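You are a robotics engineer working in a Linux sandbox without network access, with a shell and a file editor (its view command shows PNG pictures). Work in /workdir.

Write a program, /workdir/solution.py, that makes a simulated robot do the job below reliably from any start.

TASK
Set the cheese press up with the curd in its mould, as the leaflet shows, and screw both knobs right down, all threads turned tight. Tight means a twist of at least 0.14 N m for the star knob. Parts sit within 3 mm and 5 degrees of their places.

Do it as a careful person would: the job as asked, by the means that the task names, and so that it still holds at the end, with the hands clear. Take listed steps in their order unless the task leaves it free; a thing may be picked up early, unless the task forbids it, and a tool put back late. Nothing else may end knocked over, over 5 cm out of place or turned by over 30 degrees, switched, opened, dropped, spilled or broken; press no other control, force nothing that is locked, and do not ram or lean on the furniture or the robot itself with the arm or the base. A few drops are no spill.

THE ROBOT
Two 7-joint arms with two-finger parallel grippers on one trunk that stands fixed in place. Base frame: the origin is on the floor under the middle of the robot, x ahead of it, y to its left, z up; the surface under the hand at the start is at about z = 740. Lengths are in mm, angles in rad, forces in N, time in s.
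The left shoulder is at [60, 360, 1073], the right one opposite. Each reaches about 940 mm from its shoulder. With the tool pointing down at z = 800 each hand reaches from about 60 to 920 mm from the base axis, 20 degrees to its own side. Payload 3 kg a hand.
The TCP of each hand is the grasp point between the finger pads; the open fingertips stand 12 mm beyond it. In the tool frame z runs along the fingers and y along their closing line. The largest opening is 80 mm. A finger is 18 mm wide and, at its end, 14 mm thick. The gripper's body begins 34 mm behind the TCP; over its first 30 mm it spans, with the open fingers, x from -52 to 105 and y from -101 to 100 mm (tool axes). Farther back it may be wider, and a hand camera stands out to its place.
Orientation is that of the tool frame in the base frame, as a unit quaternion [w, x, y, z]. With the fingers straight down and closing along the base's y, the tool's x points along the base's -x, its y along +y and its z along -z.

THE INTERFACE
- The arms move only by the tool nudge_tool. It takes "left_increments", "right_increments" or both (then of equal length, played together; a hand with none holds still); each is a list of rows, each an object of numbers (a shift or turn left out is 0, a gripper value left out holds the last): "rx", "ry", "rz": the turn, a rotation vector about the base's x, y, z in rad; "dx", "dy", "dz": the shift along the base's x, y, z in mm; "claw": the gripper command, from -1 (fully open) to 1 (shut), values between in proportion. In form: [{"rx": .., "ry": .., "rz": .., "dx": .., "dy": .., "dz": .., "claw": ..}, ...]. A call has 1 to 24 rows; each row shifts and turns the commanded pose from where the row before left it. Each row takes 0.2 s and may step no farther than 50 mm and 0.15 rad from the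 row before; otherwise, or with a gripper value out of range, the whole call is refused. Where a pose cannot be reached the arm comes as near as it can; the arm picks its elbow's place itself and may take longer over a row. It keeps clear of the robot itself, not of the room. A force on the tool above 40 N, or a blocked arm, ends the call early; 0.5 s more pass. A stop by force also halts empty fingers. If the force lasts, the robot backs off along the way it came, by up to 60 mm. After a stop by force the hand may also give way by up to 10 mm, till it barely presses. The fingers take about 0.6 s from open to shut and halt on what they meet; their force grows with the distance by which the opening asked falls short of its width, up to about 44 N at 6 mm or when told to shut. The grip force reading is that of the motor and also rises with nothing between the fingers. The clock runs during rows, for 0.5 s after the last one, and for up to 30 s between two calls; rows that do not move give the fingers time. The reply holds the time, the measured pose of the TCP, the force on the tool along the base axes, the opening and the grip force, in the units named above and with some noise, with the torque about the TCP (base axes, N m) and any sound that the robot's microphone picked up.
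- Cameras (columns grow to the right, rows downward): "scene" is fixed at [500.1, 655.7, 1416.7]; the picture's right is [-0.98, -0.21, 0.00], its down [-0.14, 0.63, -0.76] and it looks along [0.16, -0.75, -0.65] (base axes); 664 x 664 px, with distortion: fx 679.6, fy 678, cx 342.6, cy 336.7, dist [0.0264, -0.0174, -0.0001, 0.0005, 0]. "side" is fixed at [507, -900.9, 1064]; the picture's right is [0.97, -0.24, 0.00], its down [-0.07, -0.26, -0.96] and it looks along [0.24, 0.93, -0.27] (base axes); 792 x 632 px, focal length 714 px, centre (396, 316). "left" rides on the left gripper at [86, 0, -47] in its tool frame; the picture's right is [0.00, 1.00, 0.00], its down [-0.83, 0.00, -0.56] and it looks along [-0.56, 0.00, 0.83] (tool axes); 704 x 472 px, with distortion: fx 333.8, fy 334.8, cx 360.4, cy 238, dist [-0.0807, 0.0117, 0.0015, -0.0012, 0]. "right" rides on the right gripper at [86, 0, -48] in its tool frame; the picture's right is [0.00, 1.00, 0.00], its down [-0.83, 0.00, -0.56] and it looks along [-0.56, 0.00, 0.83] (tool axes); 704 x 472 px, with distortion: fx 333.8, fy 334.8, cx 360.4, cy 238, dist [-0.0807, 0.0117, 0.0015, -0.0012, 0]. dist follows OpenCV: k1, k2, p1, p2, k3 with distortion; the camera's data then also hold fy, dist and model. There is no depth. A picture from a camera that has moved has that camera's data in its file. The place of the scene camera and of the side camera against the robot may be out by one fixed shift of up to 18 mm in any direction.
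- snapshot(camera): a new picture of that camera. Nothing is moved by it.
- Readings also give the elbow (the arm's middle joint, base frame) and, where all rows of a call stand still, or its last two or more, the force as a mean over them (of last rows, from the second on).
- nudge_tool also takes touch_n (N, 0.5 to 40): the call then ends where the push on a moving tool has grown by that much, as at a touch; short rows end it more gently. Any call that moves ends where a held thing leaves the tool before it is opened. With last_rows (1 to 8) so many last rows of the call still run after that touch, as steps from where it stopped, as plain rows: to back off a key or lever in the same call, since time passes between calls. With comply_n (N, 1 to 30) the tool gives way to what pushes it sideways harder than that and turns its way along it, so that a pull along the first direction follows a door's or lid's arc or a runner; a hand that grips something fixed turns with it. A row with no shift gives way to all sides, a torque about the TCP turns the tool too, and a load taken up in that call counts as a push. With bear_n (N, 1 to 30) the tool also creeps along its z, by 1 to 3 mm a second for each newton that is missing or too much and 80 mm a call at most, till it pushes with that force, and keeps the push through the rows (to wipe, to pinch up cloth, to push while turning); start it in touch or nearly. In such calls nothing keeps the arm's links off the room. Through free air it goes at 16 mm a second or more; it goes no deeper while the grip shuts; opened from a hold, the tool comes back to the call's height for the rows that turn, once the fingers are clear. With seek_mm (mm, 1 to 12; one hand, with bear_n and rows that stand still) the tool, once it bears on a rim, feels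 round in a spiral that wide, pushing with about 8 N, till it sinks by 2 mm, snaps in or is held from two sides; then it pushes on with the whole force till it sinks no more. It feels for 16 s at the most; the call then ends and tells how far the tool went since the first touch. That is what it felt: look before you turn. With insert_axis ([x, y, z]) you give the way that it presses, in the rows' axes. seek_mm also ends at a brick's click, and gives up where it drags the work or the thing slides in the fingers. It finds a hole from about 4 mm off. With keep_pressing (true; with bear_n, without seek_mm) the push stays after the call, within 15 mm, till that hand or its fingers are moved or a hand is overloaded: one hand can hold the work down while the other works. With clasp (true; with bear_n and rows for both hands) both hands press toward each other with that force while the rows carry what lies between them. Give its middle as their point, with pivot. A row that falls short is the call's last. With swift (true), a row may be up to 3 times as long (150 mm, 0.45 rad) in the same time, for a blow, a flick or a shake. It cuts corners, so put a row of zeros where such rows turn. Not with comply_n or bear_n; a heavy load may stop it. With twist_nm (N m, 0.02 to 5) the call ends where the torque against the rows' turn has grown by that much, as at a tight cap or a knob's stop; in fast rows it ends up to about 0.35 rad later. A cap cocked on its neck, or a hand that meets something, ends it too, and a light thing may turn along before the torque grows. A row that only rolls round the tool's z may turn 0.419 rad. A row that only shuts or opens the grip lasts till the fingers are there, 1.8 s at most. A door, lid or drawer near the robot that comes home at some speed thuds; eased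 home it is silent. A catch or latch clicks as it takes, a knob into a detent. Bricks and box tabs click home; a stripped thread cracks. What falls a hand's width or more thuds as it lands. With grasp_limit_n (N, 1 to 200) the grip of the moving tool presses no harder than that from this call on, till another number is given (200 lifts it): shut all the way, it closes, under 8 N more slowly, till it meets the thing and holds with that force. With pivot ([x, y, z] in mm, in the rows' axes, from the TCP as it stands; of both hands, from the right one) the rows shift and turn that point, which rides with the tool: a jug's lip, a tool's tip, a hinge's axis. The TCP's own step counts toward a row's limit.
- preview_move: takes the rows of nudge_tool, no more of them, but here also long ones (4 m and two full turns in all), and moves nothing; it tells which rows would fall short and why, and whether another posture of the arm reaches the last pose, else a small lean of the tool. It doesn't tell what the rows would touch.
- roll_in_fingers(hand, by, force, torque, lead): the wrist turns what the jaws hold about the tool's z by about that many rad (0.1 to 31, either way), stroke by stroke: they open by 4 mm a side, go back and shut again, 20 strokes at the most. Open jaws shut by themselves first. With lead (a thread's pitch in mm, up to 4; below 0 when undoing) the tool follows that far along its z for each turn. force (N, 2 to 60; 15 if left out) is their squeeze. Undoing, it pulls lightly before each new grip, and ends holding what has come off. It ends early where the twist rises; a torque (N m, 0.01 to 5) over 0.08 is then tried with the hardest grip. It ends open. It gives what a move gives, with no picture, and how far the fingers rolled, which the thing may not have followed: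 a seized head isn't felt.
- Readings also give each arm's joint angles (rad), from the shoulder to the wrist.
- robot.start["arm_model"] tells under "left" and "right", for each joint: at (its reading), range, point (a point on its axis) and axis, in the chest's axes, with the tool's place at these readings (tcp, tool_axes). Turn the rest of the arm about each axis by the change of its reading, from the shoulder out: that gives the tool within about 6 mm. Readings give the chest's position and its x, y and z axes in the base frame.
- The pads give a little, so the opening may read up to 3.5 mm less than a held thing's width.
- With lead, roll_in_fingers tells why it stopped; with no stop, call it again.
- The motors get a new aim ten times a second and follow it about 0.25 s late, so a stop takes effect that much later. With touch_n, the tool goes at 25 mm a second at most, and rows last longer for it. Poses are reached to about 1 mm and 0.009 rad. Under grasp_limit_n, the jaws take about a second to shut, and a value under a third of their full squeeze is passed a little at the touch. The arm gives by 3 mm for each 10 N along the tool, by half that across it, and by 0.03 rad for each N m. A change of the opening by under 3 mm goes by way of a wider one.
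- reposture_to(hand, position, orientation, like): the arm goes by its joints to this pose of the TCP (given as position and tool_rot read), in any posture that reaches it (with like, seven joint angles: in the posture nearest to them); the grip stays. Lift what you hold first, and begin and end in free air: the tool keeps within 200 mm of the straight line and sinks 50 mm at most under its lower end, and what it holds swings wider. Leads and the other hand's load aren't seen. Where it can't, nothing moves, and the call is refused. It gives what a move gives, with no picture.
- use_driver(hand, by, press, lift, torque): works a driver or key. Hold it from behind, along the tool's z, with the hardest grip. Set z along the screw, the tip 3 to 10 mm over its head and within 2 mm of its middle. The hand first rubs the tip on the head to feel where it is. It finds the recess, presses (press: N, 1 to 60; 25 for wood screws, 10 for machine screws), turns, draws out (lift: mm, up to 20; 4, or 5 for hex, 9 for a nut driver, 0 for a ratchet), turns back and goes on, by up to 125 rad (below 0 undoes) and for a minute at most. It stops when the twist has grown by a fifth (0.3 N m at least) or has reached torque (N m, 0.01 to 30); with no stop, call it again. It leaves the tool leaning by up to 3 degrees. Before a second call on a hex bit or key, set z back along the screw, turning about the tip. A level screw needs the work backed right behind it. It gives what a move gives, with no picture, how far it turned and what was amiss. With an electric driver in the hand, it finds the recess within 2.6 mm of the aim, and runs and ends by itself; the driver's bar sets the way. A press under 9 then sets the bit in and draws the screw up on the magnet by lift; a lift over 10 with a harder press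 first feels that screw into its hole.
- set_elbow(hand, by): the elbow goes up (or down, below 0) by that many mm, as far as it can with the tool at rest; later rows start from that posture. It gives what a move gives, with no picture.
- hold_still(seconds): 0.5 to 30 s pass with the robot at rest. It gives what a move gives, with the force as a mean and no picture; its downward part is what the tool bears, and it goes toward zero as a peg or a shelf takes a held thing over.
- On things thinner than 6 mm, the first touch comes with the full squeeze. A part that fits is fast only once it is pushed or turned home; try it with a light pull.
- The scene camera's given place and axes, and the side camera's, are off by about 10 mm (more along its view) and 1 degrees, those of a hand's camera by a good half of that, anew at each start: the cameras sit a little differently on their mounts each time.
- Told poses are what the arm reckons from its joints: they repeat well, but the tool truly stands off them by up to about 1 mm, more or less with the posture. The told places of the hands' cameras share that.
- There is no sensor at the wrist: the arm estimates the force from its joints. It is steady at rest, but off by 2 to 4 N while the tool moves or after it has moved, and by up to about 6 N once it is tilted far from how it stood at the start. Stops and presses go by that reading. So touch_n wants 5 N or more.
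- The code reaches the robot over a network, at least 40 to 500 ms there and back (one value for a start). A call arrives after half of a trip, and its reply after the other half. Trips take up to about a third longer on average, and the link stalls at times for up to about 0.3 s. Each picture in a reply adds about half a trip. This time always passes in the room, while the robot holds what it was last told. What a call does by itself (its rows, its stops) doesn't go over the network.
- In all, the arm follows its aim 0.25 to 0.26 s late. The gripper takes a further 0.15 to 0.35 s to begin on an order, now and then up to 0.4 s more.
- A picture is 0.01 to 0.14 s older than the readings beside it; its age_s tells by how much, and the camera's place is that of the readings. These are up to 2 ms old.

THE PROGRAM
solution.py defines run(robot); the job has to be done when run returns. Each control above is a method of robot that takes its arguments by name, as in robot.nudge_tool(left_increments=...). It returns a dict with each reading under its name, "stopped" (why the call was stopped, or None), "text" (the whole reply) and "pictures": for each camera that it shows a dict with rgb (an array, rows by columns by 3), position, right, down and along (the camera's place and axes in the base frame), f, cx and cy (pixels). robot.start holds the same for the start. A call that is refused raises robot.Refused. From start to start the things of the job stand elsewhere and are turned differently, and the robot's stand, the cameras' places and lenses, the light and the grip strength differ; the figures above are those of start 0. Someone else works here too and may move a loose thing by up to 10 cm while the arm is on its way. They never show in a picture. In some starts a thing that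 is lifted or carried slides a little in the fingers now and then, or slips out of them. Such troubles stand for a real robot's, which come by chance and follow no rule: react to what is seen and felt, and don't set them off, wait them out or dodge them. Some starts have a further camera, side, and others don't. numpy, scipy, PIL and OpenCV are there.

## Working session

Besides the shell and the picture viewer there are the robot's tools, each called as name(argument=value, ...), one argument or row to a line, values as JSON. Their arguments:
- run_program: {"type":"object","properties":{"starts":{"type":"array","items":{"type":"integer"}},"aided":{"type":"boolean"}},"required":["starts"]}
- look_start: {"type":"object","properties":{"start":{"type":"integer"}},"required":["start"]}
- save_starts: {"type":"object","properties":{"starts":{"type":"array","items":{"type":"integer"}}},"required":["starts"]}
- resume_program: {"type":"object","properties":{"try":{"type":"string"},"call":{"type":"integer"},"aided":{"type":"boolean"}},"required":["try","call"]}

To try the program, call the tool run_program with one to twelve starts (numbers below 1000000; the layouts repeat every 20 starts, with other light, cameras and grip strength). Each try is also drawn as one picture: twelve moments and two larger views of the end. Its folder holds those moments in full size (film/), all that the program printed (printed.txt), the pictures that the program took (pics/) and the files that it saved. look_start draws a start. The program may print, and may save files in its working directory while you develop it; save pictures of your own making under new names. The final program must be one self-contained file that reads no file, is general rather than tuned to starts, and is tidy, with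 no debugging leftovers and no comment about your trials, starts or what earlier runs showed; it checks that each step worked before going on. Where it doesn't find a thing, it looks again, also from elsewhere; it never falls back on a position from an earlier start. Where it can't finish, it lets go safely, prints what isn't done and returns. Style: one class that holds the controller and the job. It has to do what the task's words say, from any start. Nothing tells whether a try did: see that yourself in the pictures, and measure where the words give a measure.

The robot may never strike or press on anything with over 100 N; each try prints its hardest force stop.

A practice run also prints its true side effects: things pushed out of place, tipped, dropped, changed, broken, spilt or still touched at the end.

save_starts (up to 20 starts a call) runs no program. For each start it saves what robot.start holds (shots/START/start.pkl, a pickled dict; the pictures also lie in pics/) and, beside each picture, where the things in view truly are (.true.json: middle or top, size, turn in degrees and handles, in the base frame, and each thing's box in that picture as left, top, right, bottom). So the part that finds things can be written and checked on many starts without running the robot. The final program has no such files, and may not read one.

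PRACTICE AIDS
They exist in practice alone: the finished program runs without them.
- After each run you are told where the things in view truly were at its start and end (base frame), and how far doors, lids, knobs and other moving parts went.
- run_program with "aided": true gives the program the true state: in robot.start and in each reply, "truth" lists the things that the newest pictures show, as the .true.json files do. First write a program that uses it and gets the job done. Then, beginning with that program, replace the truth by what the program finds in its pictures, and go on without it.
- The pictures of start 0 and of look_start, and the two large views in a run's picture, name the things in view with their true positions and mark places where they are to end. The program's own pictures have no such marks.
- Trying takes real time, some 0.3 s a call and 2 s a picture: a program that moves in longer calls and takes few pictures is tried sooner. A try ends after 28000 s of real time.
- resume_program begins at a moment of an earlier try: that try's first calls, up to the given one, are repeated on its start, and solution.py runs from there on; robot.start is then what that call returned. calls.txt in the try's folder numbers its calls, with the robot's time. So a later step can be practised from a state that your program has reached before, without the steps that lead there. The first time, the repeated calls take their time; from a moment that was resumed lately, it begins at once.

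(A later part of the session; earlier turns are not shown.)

```bash
cd /workdir && for s in 24 26 39 22; do echo "--- $s"; sed -n '20,80p' runs/010_start$s/log.txt | cut -c1-250; done
```

```text
--- 24
[27]     right [ -2.71 -11.94   0.95][-0.   0.4 -0.1]
[28] arrived [572.8, -55.1, 998.2] F [0.4, -2.2, -0.3] T [0.3, 0.04, 0.06] w 80.0 0.1 q [0.382, 0.225, 0.162, 1.972, -0.04, 0.953, 0.742] model roll 0.71 st 527 None
[29] elbow up [572.7, -55.3, 998.5] F [0.3, -1.4, -0.3] T [0.15, 0.04, 0.08] w 80.0 0.0 q [0.38, 0.223, 0.162, 1.974, -0.038, 0.953, 0.738] model roll 0.71 st 527 None
[33]     fit_standing base n1 0.79 [ 0.3  -0.11  0.29][0. 0. 0.]
[33]     fit_rod_tops 0.78 [-0.9   0.06  0.71][-0. -0.  0.]
[35] open [572.2, -55.1, 939.4] F [-0.5, -0.4, 1.5] T [0.0, -0.11, 0.0] w 29.8 0.0 q [0.389, 0.304, 0.154, 2.03, -0.066, 0.81, 0.766] model roll 0.72 st 513 None
[36]     shut w 7.6 g 27.0
[37] shut [572.1, -54.9, 939.3] F [-1.4, -0.8, 1.5] T [0.03, -0.03, -0.03] w 7.6 27.3 q [0.389, 0.304, 0.155, 2.03, -0.066, 0.81, 0.757] model roll 0.71 st 513 None
[39] lift 2 [572.1, -54.9, 939.4] F [-1.1, -1.3, -5.3] T [0.23, -0.19, 0.0] w 7.6 27.5 q [0.389, 0.304, 0.155, 2.03, -0.066, 0.81, 0.757] model roll 0.71 st 513 None
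[41] lift 4 [572.4, -55.0, 939.6] F [0.2, -1.1, -11.3] T [-0.11, 0.08, 0.01] w 7.6 27.1 q [0.387, 0.304, 0.155, 2.028, -0.065, 0.813, 0.756] model roll 0.71 st 513 None
[43] lift 6 [573.4, -55.6, 940.6] F [1.1, -2.7, -12.5] T [-0.01, 0.06, -0.11] w 7.6 27.4 q [0.386, 0.304, 0.155, 2.025, -0.063, 0.819, 0.752] model roll 0.71 st 515 None
[45] lift 8 [572.9, -55.5, 942.7] F [1.7, -0.1, -15.8] T [0.01, 0.16, -0.06] w 7.6 26.7 q [0.386, 0.3, 0.157, 2.023, -0.061, 0.822, 0.752] model roll 0.71 st 515 None
[47] lift 10 [572.9, -55.3, 944.7] F [2.4, -1.4, -15.5] T [0.05, 0.21, -0.03] w 7.6 27.1 q [0.386, 0.297, 0.157, 2.023, -0.061, 0.827, 0.752] model roll 0.71 st 515 None
[50] towed [568.2, -55.7, 945.1] F [3.1, -0.3, -14.6] T [-0.11, 0.03, 0.04] w 7.6 26.8 q [0.389, 0.283, 0.157, 2.042, -0.063, 0.817, 0.759] model roll 0.72 st 510 None
[51] towed [562.7, -54.8, 944.5] F [4.5, -2.2, -14.2] T [0.04, 0.11, 0.12] w 7.6 27.2 q [0.389, 0.274, 0.162, 2.056, -0.059, 0.815, 0.754] model roll 0.71 st 507 None
[52] down [559.9, -53.5, 942.0] F [-7.0, -2.2, 2.7] T [-0.07, 0.06, 0.15] w 7.6 26.9 q [0.393, 0.274, 0.162, 2.066, -0.065, 0.801, 0.761] model roll 0.72 st 503 None
[54]   short right [ 1.7 -1.3 -2.8][0.3 0.6 0. ] goal [560.3 -53.4 992.5] stretch [513.13] roll [0.72] q [0.384, 0.208, 0.169, 2.023, -0.038, 0.915, 0.738]
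[56]     fit_standing base n1 0.79 [-4.12  1.37 -0.75][ 0.  -0.  -0.3]
[56] predicted [640.9 -68.6 741.5] h-9.8 t0.1 found [636.8 -67.3 740.8] h-10.0 t0.1 0.7945741336480405
[57] arrived [715.9, -81.3, 999.2] F [-1.4, -1.0, 0.1] T [0.18, -0.11, 0.08] w 29.4 0.0 q [0.319, 0.585, 0.108, 1.419, -0.068, 1.148, 0.613] model roll 0.58 st 640 None
[58] elbow up [715.6, -81.4, 998.7] F [0.2, -0.4, -0.1] T [0.08, 0.02, 0.02] w 29.4 0.0 q [0.319, 0.581, 0.108, 1.424, -0.07, 1.143, 0.614] model roll 0.58 st 639 None
[62]     fit_standing base n1 0.79 [-0.39  0.1   0.06][ 0. -0. -0.]
[62]     fit_rod_tops 0.69 [-0.25  0.01  0.05][-0. -0. -0.]
[64] open [715.0, -80.5, 939.0] F [-1.0, -0.4, 1.6] T [-0.06, -0.09, -0.01] w 29.4 0.1 q [0.319, 0.637, 0.106, 1.492, -0.07, 1.012, 0.614] model roll 0.57 st 628 None
[65]     shut w 7.6 g 27.2
[66] shut [715.0, -80.5, 939.0] F [-0.7, -0.4, 1.6] T [-0.13, -0.04, 0.01] w 7.6 26.9 q [0.321, 0.639, 0.105, 1.491, -0.072, 1.016, 0.616] model roll 0.58 st 628 None
[68] lift 2 [715.0, -80.5, 939.0] F [-0.9, 0.0, -4.0] T [-0.15, -0.1, 0.02] w 7.6 26.9 q [0.321, 0.639, 0.105, 1.491, -0.072, 1.016, 0.616] model roll 0.57 st 628 None
[70] lift 4 [714.9, -80.6, 939.1] F [-1.9, -0.1, -10.3] T [-0.16, -0.06, 0.04] w 7.6 27.4 q [0.321, 0.637, 0.105, 1.492, -0.072, 1.016, 0.616] model roll 0.58 st 628 None
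[72] lift 6 [714.4, -80.6, 939.8] F [-2.2, -0.2, -14.2] T [-0.13, -0.05, 0.04] w 7.6 26.4 q [0.321, 0.634, 0.105, 1.494, -0.073, 1.014, 0.616] model roll 0.58 st 627 None
[74] lift 8 [714.9, -80.4, 941.5] F [-3.5, -1.5, -15.5] T [0.01, -0.23, -0.02] w 7.6 27.2 q [0.323, 0.634, 0.105, 1.492, -0.073, 1.016, 0.618] model roll 0.58 st 628 None
[76] lift 10 [714.2, -80.4, 943.7] F [-3.3, -0.8, -15.3] T [-0.04, -0.19, -0.08] w 7.6 27.0 q [0.323, 0.628, 0.105, 1.494, -0.073, 1.019, 0.618] model roll 0.58 st 627 None
[79] towed [729.8, -80.5, 944.3] F [-4.0, -2.3, -13.0] T [0.32, 0.03, 0.1] w 7.6 27.0 q [0.318, 0.682, 0.103, 1.398, -0.072, 1.068, 0.597] model roll 0.56 st 644 None
[80] towed [744.1, -80.3, 943.5] F [-5.1, -0.6, -13.8] T [-0.12, -0.08, -0.02] w 7.6 27.5 q [0.316, 0.726, 0.101, 1.328, -0.08, 1.086, 0.576] model roll 0.54 st 655 None
[81] down [746.9, -80.9, 941.3] F [5.5, 0.2, -1.6] T [-0.17, 0.23, -0.01] w 7.6 26.2 q [0.316, 0.737, 0.099, 1.319, -0.08, 1.082, 0.576] model roll 0.54 st 656 None
[83]   short right [-2.5  0.3 -3.7][ 0.1 -0.   0. ] goal [747.1 -80.9 992. ] stretch [664.08] roll [0.54] q [0.316, 0.686, 0.101, 1.279, -0.073, 1.171, 0.574]
[85]     fit_standing base n1 0.80 [4.04 0.25 0.02][-0.  -0.  -0.4]
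[85] predicted [665.9 -69.  740.9] h-8.7 t0.1 found [669.9 -68.7 740.9] h-9.1 t0.1 0.8037538059733047
[86] far [800.2, -419.2, 899.7] F [-0.4, 0.3, -0.2] T [-0.09, 0.09, 0.09] w 29.4 0.1 q [-0.145, 0.674, 0.072, 1.623, -0.021, 0.583, -0.086] model roll -0.13 st 604 None
[87] elbow up [799.8, -420.0, 900.0] F [-0.4, 0.5, -0.9] T [-0.11, 0.05, 0.06] w 29.4 0.1 q [-0.145, 0.672, 0.07, 1.625, -0.023, 0.583, -0.084] model roll -0.13 st 603 None
[88] lower [800.2, -420.2, 839.3] F [2.1, -0.2, -0.1] T [0.02, 0.22, 0.11] w 29.4 0.0 q [-0.14, 0.78, 0.065, 1.609, -0.026, 0.49, -0.086] model roll -0.14 st 607 None
[89] moved [700.3, -101.0, 1000.5] F [1.4, 0.1, 0.8] T [0.01, 0.12, 0.05] w 29.4 0.1 q [0.089, 0.529, 0.368, 1.543, -0.209, 1.11, -0.693] model roll -0.81 st 618 None
[90] elbow up [700.0, -100.3, 1000.4] F [0.6, 0.8, 0.1] T [-0.09, 0.02, 0.05] w 29.4 0.1 q [0.089, 0.529, 0.368, 1.543, -0.209, 1.11, -0.691] model roll -0.81 st 618 None
[90] time: 152.3
left_position: [490.3, 539.5, 1039.7]
left_tool_rot: [0.0, -0.001, 1.0, -0.001]
left_contact_force: [0.0, 0.0, -0.7]
left_ft_torque: [-0.01, -0.09, -0.01]
left_grip_width: 80.0
left_grip_force: 0.0
left_joint angles: [-0.265, -0.206, -0.126, 2.386, -0.03, 0.962, -0.37]
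left_elbow: [71.9, 374.1, 1399.2]
right_position: [700.0, -100.3, 1000.4]
right_tool_rot: [-0.001, -0.563, 0.827, -0.002]
right_contact_force: [0.6, 0.8, 0.1]
right_ft_torque: [-0.09, 0.02, 0.05]
right_grip_width: 29.4
right_grip_force: 0.1
right_joint angles: [0.089, 0.529, 0.368, 1.543, -0.209, 1.11, -0.691]
right_elbow: [281.9, -309.9, 1306.9]
right hand out of reach, approached as far as the arm can: row 1
chest position: [0.0, 0.1, 1073.1]
--- 26
[27]     right [0.15 1.79 2.82][-0.6 -0.3 -0.7]
[28] arrived [763.6, -9.3, 999.1] F [-0.6, -0.1, -0.6] T [-0.02, -0.1, -0.02] w 80.0 0.0 q [0.194, 0.86, 0.393, 1.038, -0.112, 1.19, -1.093] model roll -1.22 st 691 None
[29] elbow up [763.7, -9.4, 999.4] F [-0.3, 0.1, -0.5] T [-0.12, -0.12, -0.04] w 80.0 0.0 q [0.375, 0.827, 0.075, 1.038, 0.15, 1.19, -1.197] model roll -1.22 st 691 None
[33]     fit_standing base n1 0.83 [-0.45  0.44 -0.6 ][0. 0. 0.]
[33]     fit_rod_tops 0.82 [-0.05 -0.78  0.36][0. 0. 0.]
[35] open [763.7, -9.6, 939.1] F [0.1, -0.6, -0.1] T [0.03, 0.02, 0.13] w 29.6 0.1 q [0.4, 0.874, 0.04, 1.105, 0.176, 1.082, -1.223] model roll -1.24 st 683 None
[36]     shut w 7.4 g 39.7
[37] shut [763.8, -9.4, 939.0] F [3.4, 1.4, 0.0] T [0.15, 0.0, -0.11] w 7.4 40.3 q [0.4, 0.878, 0.04, 1.098, 0.178, 1.087, -1.223] model roll -1.24 st 684 None
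[39] lift 2 [763.5, -9.0, 939.1] F [1.3, 1.2, -6.5] T [0.15, 0.04, -0.03] w 7.4 39.9 q [0.4, 0.878, 0.04, 1.1, 0.176, 1.089, -1.223] model roll -1.24 st 684 None
[41] lift 4 [763.9, -9.2, 940.3] F [-0.2, 1.0, -8.3] T [0.11, 0.2, 0.04] w 7.4 39.9 q [0.4, 0.876, 0.04, 1.098, 0.176, 1.091, -1.223] model roll -1.24 st 684 None
[43] lift 6 [763.7, -9.0, 941.4] F [0.1, -0.1, -10.8] T [-0.03, 0.1, -0.03] w 7.4 40.0 q [0.4, 0.874, 0.04, 1.098, 0.176, 1.091, -1.222] model roll -1.24 st 684 None
[45] lift 8 [764.2, -9.5, 943.5] F [-2.0, -0.1, -9.8] T [-0.19, 0.21, 0.02] w 7.4 40.0 q [0.398, 0.873, 0.04, 1.094, 0.176, 1.096, -1.222] model roll -1.24 st 685 None
[47] lift 10 [764.3, -9.6, 945.1] F [-1.3, -2.3, -12.5] T [0.24, -0.29, 0.01] w 7.4 40.7 q [0.398, 0.873, 0.042, 1.093, 0.176, 1.1, -1.222] model roll -1.24 st 685 None
[50] towed [739.1, 19.7, 944.6] F [1.4, -2.1, -14.1] T [-0.07, 0.13, 0.05] w 7.4 40.1 q [0.426, 0.841, 0.07, 1.145, 0.157, 1.089, -1.276] model roll -1.30 st 679 None
[51] towed [714.0, 50.8, 949.6] F [0.3, -0.8, -13.4] T [-0.07, -0.04, 0.05] w 7.4 39.4 q [0.456, 0.82, 0.099, 1.171, 0.14, 1.096, -1.318] model roll -1.35 st 676 None
[52] down [713.3, 54.6, 947.9] F [-1.7, 6.4, -2.4] T [0.17, -0.04, -0.03] w 7.4 40.0 q [0.459, 0.827, 0.101, 1.162, 0.14, 1.096, -1.318] model roll -1.35 st 677 None
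[54]   short right [-0.6 -3.3 -9.2][-0.1  0.1  0.1] goal [713.9  54.5 999.3] stretch [684.9] roll [-1.33] q [0.45, 0.789, 0.108, 1.124, 0.133, 1.176, -1.306]
[56]     fit_standing base n1 0.60 [-0.65 15.14  2.32][ 0.1 -0.2  2.5]
[56] predicted [730.1 -28.4 740. ] h-78.3 t0.2 found [729.5 -13.3 742.3] h-75.7 t0.2 0.6032710980458216
[57] far [801.3, -419.2, 900.2] F [0.0, 0.5, -0.1] T [-0.05, -0.03, 0.05] w 30.4 0.0 q [0.192, 0.703, -0.319, 1.607, 0.368, 0.614, -0.298] model roll -0.10 st 604 None
[58] elbow up [800.6, -419.7, 900.8] F [-1.7, 0.1, -0.5] T [-0.01, -0.3, 0.05] w 30.4 0.0 q [0.038, 0.677, -0.14, 1.62, 0.175, 0.59, -0.187] model roll -0.10 st 604 None
[59] lower [800.9, -420.7, 841.1] F [-1.2, -0.1, -0.6] T [0.13, -0.27, -0.06] w 30.4 0.0 q [0.023, 0.784, -0.119, 1.604, 0.19, 0.497, -0.201] model roll -0.11 st 607 None
[60] moved [699.4, -99.5, 998.7] F [-0.1, 0.1, -0.6] T [-0.02, 0.07, 0.18] w 30.4 0.1 q [0.262, 0.506, 0.155, 1.548, -0.089, 1.096, -0.761] model roll -0.81 st 618 None
[61] elbow up [699.2, -99.1, 999.1] F [-1.0, 0.1, -0.4] T [0.05, -0.03, 0.03] w 30.4 0.0 q [0.26, 0.506, 0.157, 1.55, -0.087, 1.096, -0.759] model roll -0.81 st 617 None
[61] time: 125.2
left_position: [490.0, 539.6, 1039.2]
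left_tool_rot: [0.0, -0.001, 1.0, -0.003]
left_contact_force: [-0.2, 1.7, -3.8]
left_ft_torque: [-0.39, -0.13, -0.05]
left_grip_width: 80.0
left_grip_force: 0.1
left_joint angles: [-0.173, -0.209, -0.218, 2.386, -0.049, 0.963, -0.356]
left_elbow: [70.1, 380.1, 1399.1]
right_position: [699.2, -99.1, 999.1]
right_tool_rot: [-0.001, -0.563, 0.826, -0.001]
right_contact_force: [-1.0, 0.1, -0.4]
right_ft_torque: [0.05, -0.03, 0.03]
right_grip_width: 30.4
right_grip_force: 0.0
right_joint angles: [0.26, 0.506, 0.157, 1.55, -0.087, 1.096, -0.759]
right_elbow: [274.0, -289.9, 1309.9]
right hand out of reach, approached as far as the arm can: row 1
chest position: [-0.1, 0.1, 1073.1]
chest axes: [[1.0, 0.0, 0.0], [0.0, 1.0, 0.0], [0.0, 0.0, 1.0]]
[63] end t 131.8 cpu 27.492299479
--- 39
[27]     right [-7.27  5.41  3.94][ 0.3  0.2 -0. ]
[27] drag cost 0.949788773555396 [ 890.2 -350.3  775.8] h-179.3 t156.0
[28] arrived [890.7, -350.4, 846.0] F [-0.8, -2.5, 0.5] T [0.15, -0.05, 0.27] w 80.0 0.0 q [0.005, 1.018, 0.01, 1.21, -0.023, 0.499, 0.021] model roll 0.02 st 671 None
[29] elbow up [890.7, -350.4, 846.1] F [-0.7, -2.7, 0.5] T [0.17, -0.05, 0.25] w 80.0 0.2 q [0.005, 1.018, 0.01, 1.21, -0.023, 0.499, 0.021] model roll 0.02 st 671 None
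[34]   ! nudge_tool stopped in row 17 (right hand): the force on the tool changed by as much as was asked; the commanded pose now lies on the row's line, as far along as the tool got [] [890.6, -351.3, 779.6] F [0.5, 0.3, 0.7] w 30.4
[35] touch [889.6, -350.7, 780.0] F [-0.4, -2.2, 1.1] T [0.24, -0.08, 0.33] w 30.4 0.0 q [-0.007, 1.154, 0.024, 1.14, -0.019, 0.426, -0.005] model roll -0.03 st 679 None
[38] dragged [831.8, -350.6, 781.0] F [3.8, -0.3, 7.7] T [0.11, 0.12, 0.25] w 30.4 0.1 q [-0.005, 0.962, 0.017, 1.525, -0.023, 0.227, 0.002] model roll -0.03 st 622 None
[41]   short right [-1.7 -0.4 -5.6][ 0.3  0.2 -0.3] goal [ 831.8 -350.7  831. ] stretch [612.4] roll [-0.02] q [-0.01, 0.859, 0.023, 1.58, -0.019, 0.279, 0.003]
[45] far [800.1, -419.0, 900.4] F [-0.5, -0.1, -0.4] T [0.05, -0.17, 0.03] w 80.0 0.0 q [-0.117, 0.67, 0.04, 1.621, 0.002, 0.586, -0.096] model roll -0.12 st 604 None
[46] elbow up [800.3, -419.1, 900.2] F [-1.9, -0.6, 0.7] T [0.08, -0.24, 0.08] w 80.0 0.1 q [-0.115, 0.672, 0.038, 1.621, 0.002, 0.586, -0.094] model roll -0.12 st 604 None
[47] lower [799.5, -419.7, 840.9] F [-0.4, -1.0, -0.5] T [0.16, -0.18, 0.18] w 80.0 0.1 q [-0.115, 0.775, 0.037, 1.613, 0.0, 0.49, -0.096] model roll -0.13 st 606 None
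[48] moved [699.8, -100.5, 998.4] F [0.4, -1.0, 0.3] T [0.08, -0.07, 0.1] w 80.0 0.0 q [0.11, 0.525, 0.34, 1.548, -0.19, 1.101, -0.702] model roll -0.81 st 617 None
[49] elbow up [699.7, -100.1, 998.6] F [-1.5, -0.1, -1.1] T [0.03, -0.28, 0.08] w 80.0 0.0 q [0.108, 0.525, 0.342, 1.55, -0.188, 1.101, -0.7] model roll -0.81 st 617 None
[49] time: 111.1
left_position: [489.9, 539.6, 1040.3]
left_tool_rot: [0.001, 0.001, 1.0, 0.0]
left_contact_force: [-1.5, 0.9, 1.9]
left_ft_torque: [-0.05, -0.12, -0.16]
left_grip_width: 80.0
left_grip_force: 0.0
left_joint angles: [-0.271, -0.209, -0.122, 2.388, -0.031, 0.962, -0.374]
left_elbow: [70.7, 373.0, 1399.0]
right_position: [699.7, -100.1, 998.6]
right_tool_rot: [-0.001, -0.562, 0.827, 0.001]
right_contact_force: [-1.5, -0.1, -1.1]
right_ft_torque: [0.03, -0.28, 0.08]
right_grip_width: 80.0
right_grip_force: 0.0
right_joint angles: [0.108, 0.525, 0.342, 1.55, -0.188, 1.101, -0.7]
right_elbow: [281.1, -308.0, 1307.2]
right hand out of reach, approached as far as the arm can: row 1
chest position: [-0.1, -0.1, 1073.1]
chest axes: [[1.0, 0.0, 0.0], [0.0, 1.0, 0.0], [0.0, 0.0, 1.0]]
[51] end t 118.0 cpu 23.705695653
--- 22
[27]     right [-5.81  1.56  6.79][ 0.4  0.5 -0.1]
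[27] drag cost 2.622261533335605 [ 911.5 -443.6  770.8] h-5.6 t150.0
[29] arrived [910.3, -443.0, 849.0] F [-0.8, -0.3, 1.8] T [0.18, -0.18, 0.15] w 80.0 0.0 q [-0.346, 1.134, 0.377, 1.096, -0.586, 0.471, -2.848] model roll -3.14 st 681 None
[30] elbow up [910.1, -443.0, 847.9] F [-0.1, -0.7, 0.8] T [0.07, -0.07, 0.06] w 80.0 0.1 q [-0.267, 1.108, 0.25, 1.112, -0.401, 0.436, -2.932] model roll -3.13 st 681 None
[35]   ! nudge_tool stopped in row 17 (right hand): the force on the tool changed by as much as was asked; the commanded pose now lies on the row's line, as far along as the tool got [] [911.6, -443.7, 773.4] F [0.1, -0.8, 2.4] w 3.2
[36] touch [911.7, -443.8, 773.4] F [0.0, -0.8, 2.0] T [0.07, -0.06, 0.22] w 3.2 0.0 q [-0.244, 1.293, 0.236, 0.965, -0.415, 0.393, -2.943] model roll -3.14 st 696 None
[39] dragged [844.2, -424.4, 773.8] F [5.2, -1.4, 8.1] T [0.12, -0.07, 0.15] w 3.2 0.0 q [-0.223, 1.033, 0.124, 1.463, -0.497, 0.131, -2.761] model roll -3.04 st 628 None
[42]   short right [-2.6  0.2 -6.5][ 0.5  0.7 -0.4] goal [ 844.1 -424.3  823.8] stretch [616.8] roll [-3.08] q [-0.26, 0.929, 0.173, 1.529, -0.496, 0.19, -2.773]
[47]   short right [-1.1 -1.2  1.4][ 0.   0.1 -0.2] goal [ 800. -420.  900.] stretch [604.06] roll [-0.11] q [0.176, 0.695, -0.304, 1.613, 0.351, 0.621, -0.295]
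[47] far [798.9, -421.2, 901.4] F [-0.2, 0.4, -0.2] T [-0.03, -0.17, 0.02] w 80.0 0.1 q [0.176, 0.695, -0.304, 1.613, 0.351, 0.621, -0.295] model roll -0.11 st 603 None
[48] elbow up [798.8, -420.9, 901.2] F [-0.2, 0.3, 0.4] T [0.01, 0.05, 0.02] w 80.0 0.1 q [0.002, 0.67, -0.098, 1.621, 0.138, 0.597, -0.173] model roll -0.11 st 603 None
[49] lower [798.6, -420.8, 842.1] F [-0.3, -0.2, 1.8] T [0.07, -0.04, 0.27] w 80.0 0.1 q [-0.01, 0.775, -0.082, 1.611, 0.15, 0.503, -0.185] model roll -0.12 st 605 None
[50] moved [699.8, -99.9, 998.8] F [1.0, 0.4, 0.0] T [-0.11, 0.02, 0.05] w 80.0 0.1 q [0.227, 0.511, 0.199, 1.545, -0.112, 1.1, -0.752] model roll -0.81 st 618 None
[51] elbow up [699.8, -99.8, 998.4] F [0.5, 0.4, 0.3] T [-0.04, -0.02, 0.04] w 80.0 0.0 q [0.225, 0.511, 0.199, 1.546, -0.11, 1.1, -0.752] model roll -0.81 st 618 None
[51] time: 124.7
left_position: [490.6, 540.6, 1039.7]
left_tool_rot: [-0.001, -0.003, 1.0, -0.002]
left_contact_force: [0.5, -1.9, 0.3]
left_ft_torque: [0.27, 0.08, -0.09]
left_grip_width: 80.0
left_grip_force: 0.0
left_joint angles: [-0.279, -0.202, -0.117, 2.381, -0.024, 0.965, -0.374]
left_elbow: [73.0, 373.9, 1399.1]
right_position: [699.8, -99.8, 998.4]
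right_tool_rot: [-0.002, -0.565, 0.825, 0.0]
right_contact_force: [0.5, 0.4, 0.3]
right_ft_torque: [-0.04, -0.02, 0.04]
right_grip_width: 80.0
right_grip_force: 0.0
right_joint angles: [0.225, 0.511, 0.199, 1.546, -0.11, 1.1, -0.752]
right_elbow: [276.0, -293.9, 1308.9]
right hand out of reach, approached as far as the arm can: row 1
chest position: [0.1, -0.1, 1073.0]
chest axes: [[1.0, 0.0, 0.0], [0.0, 1.0, 0.0], [0.0, 0.0, 1.0]]
[53] end t 131.7 cpu 24.832309056
```

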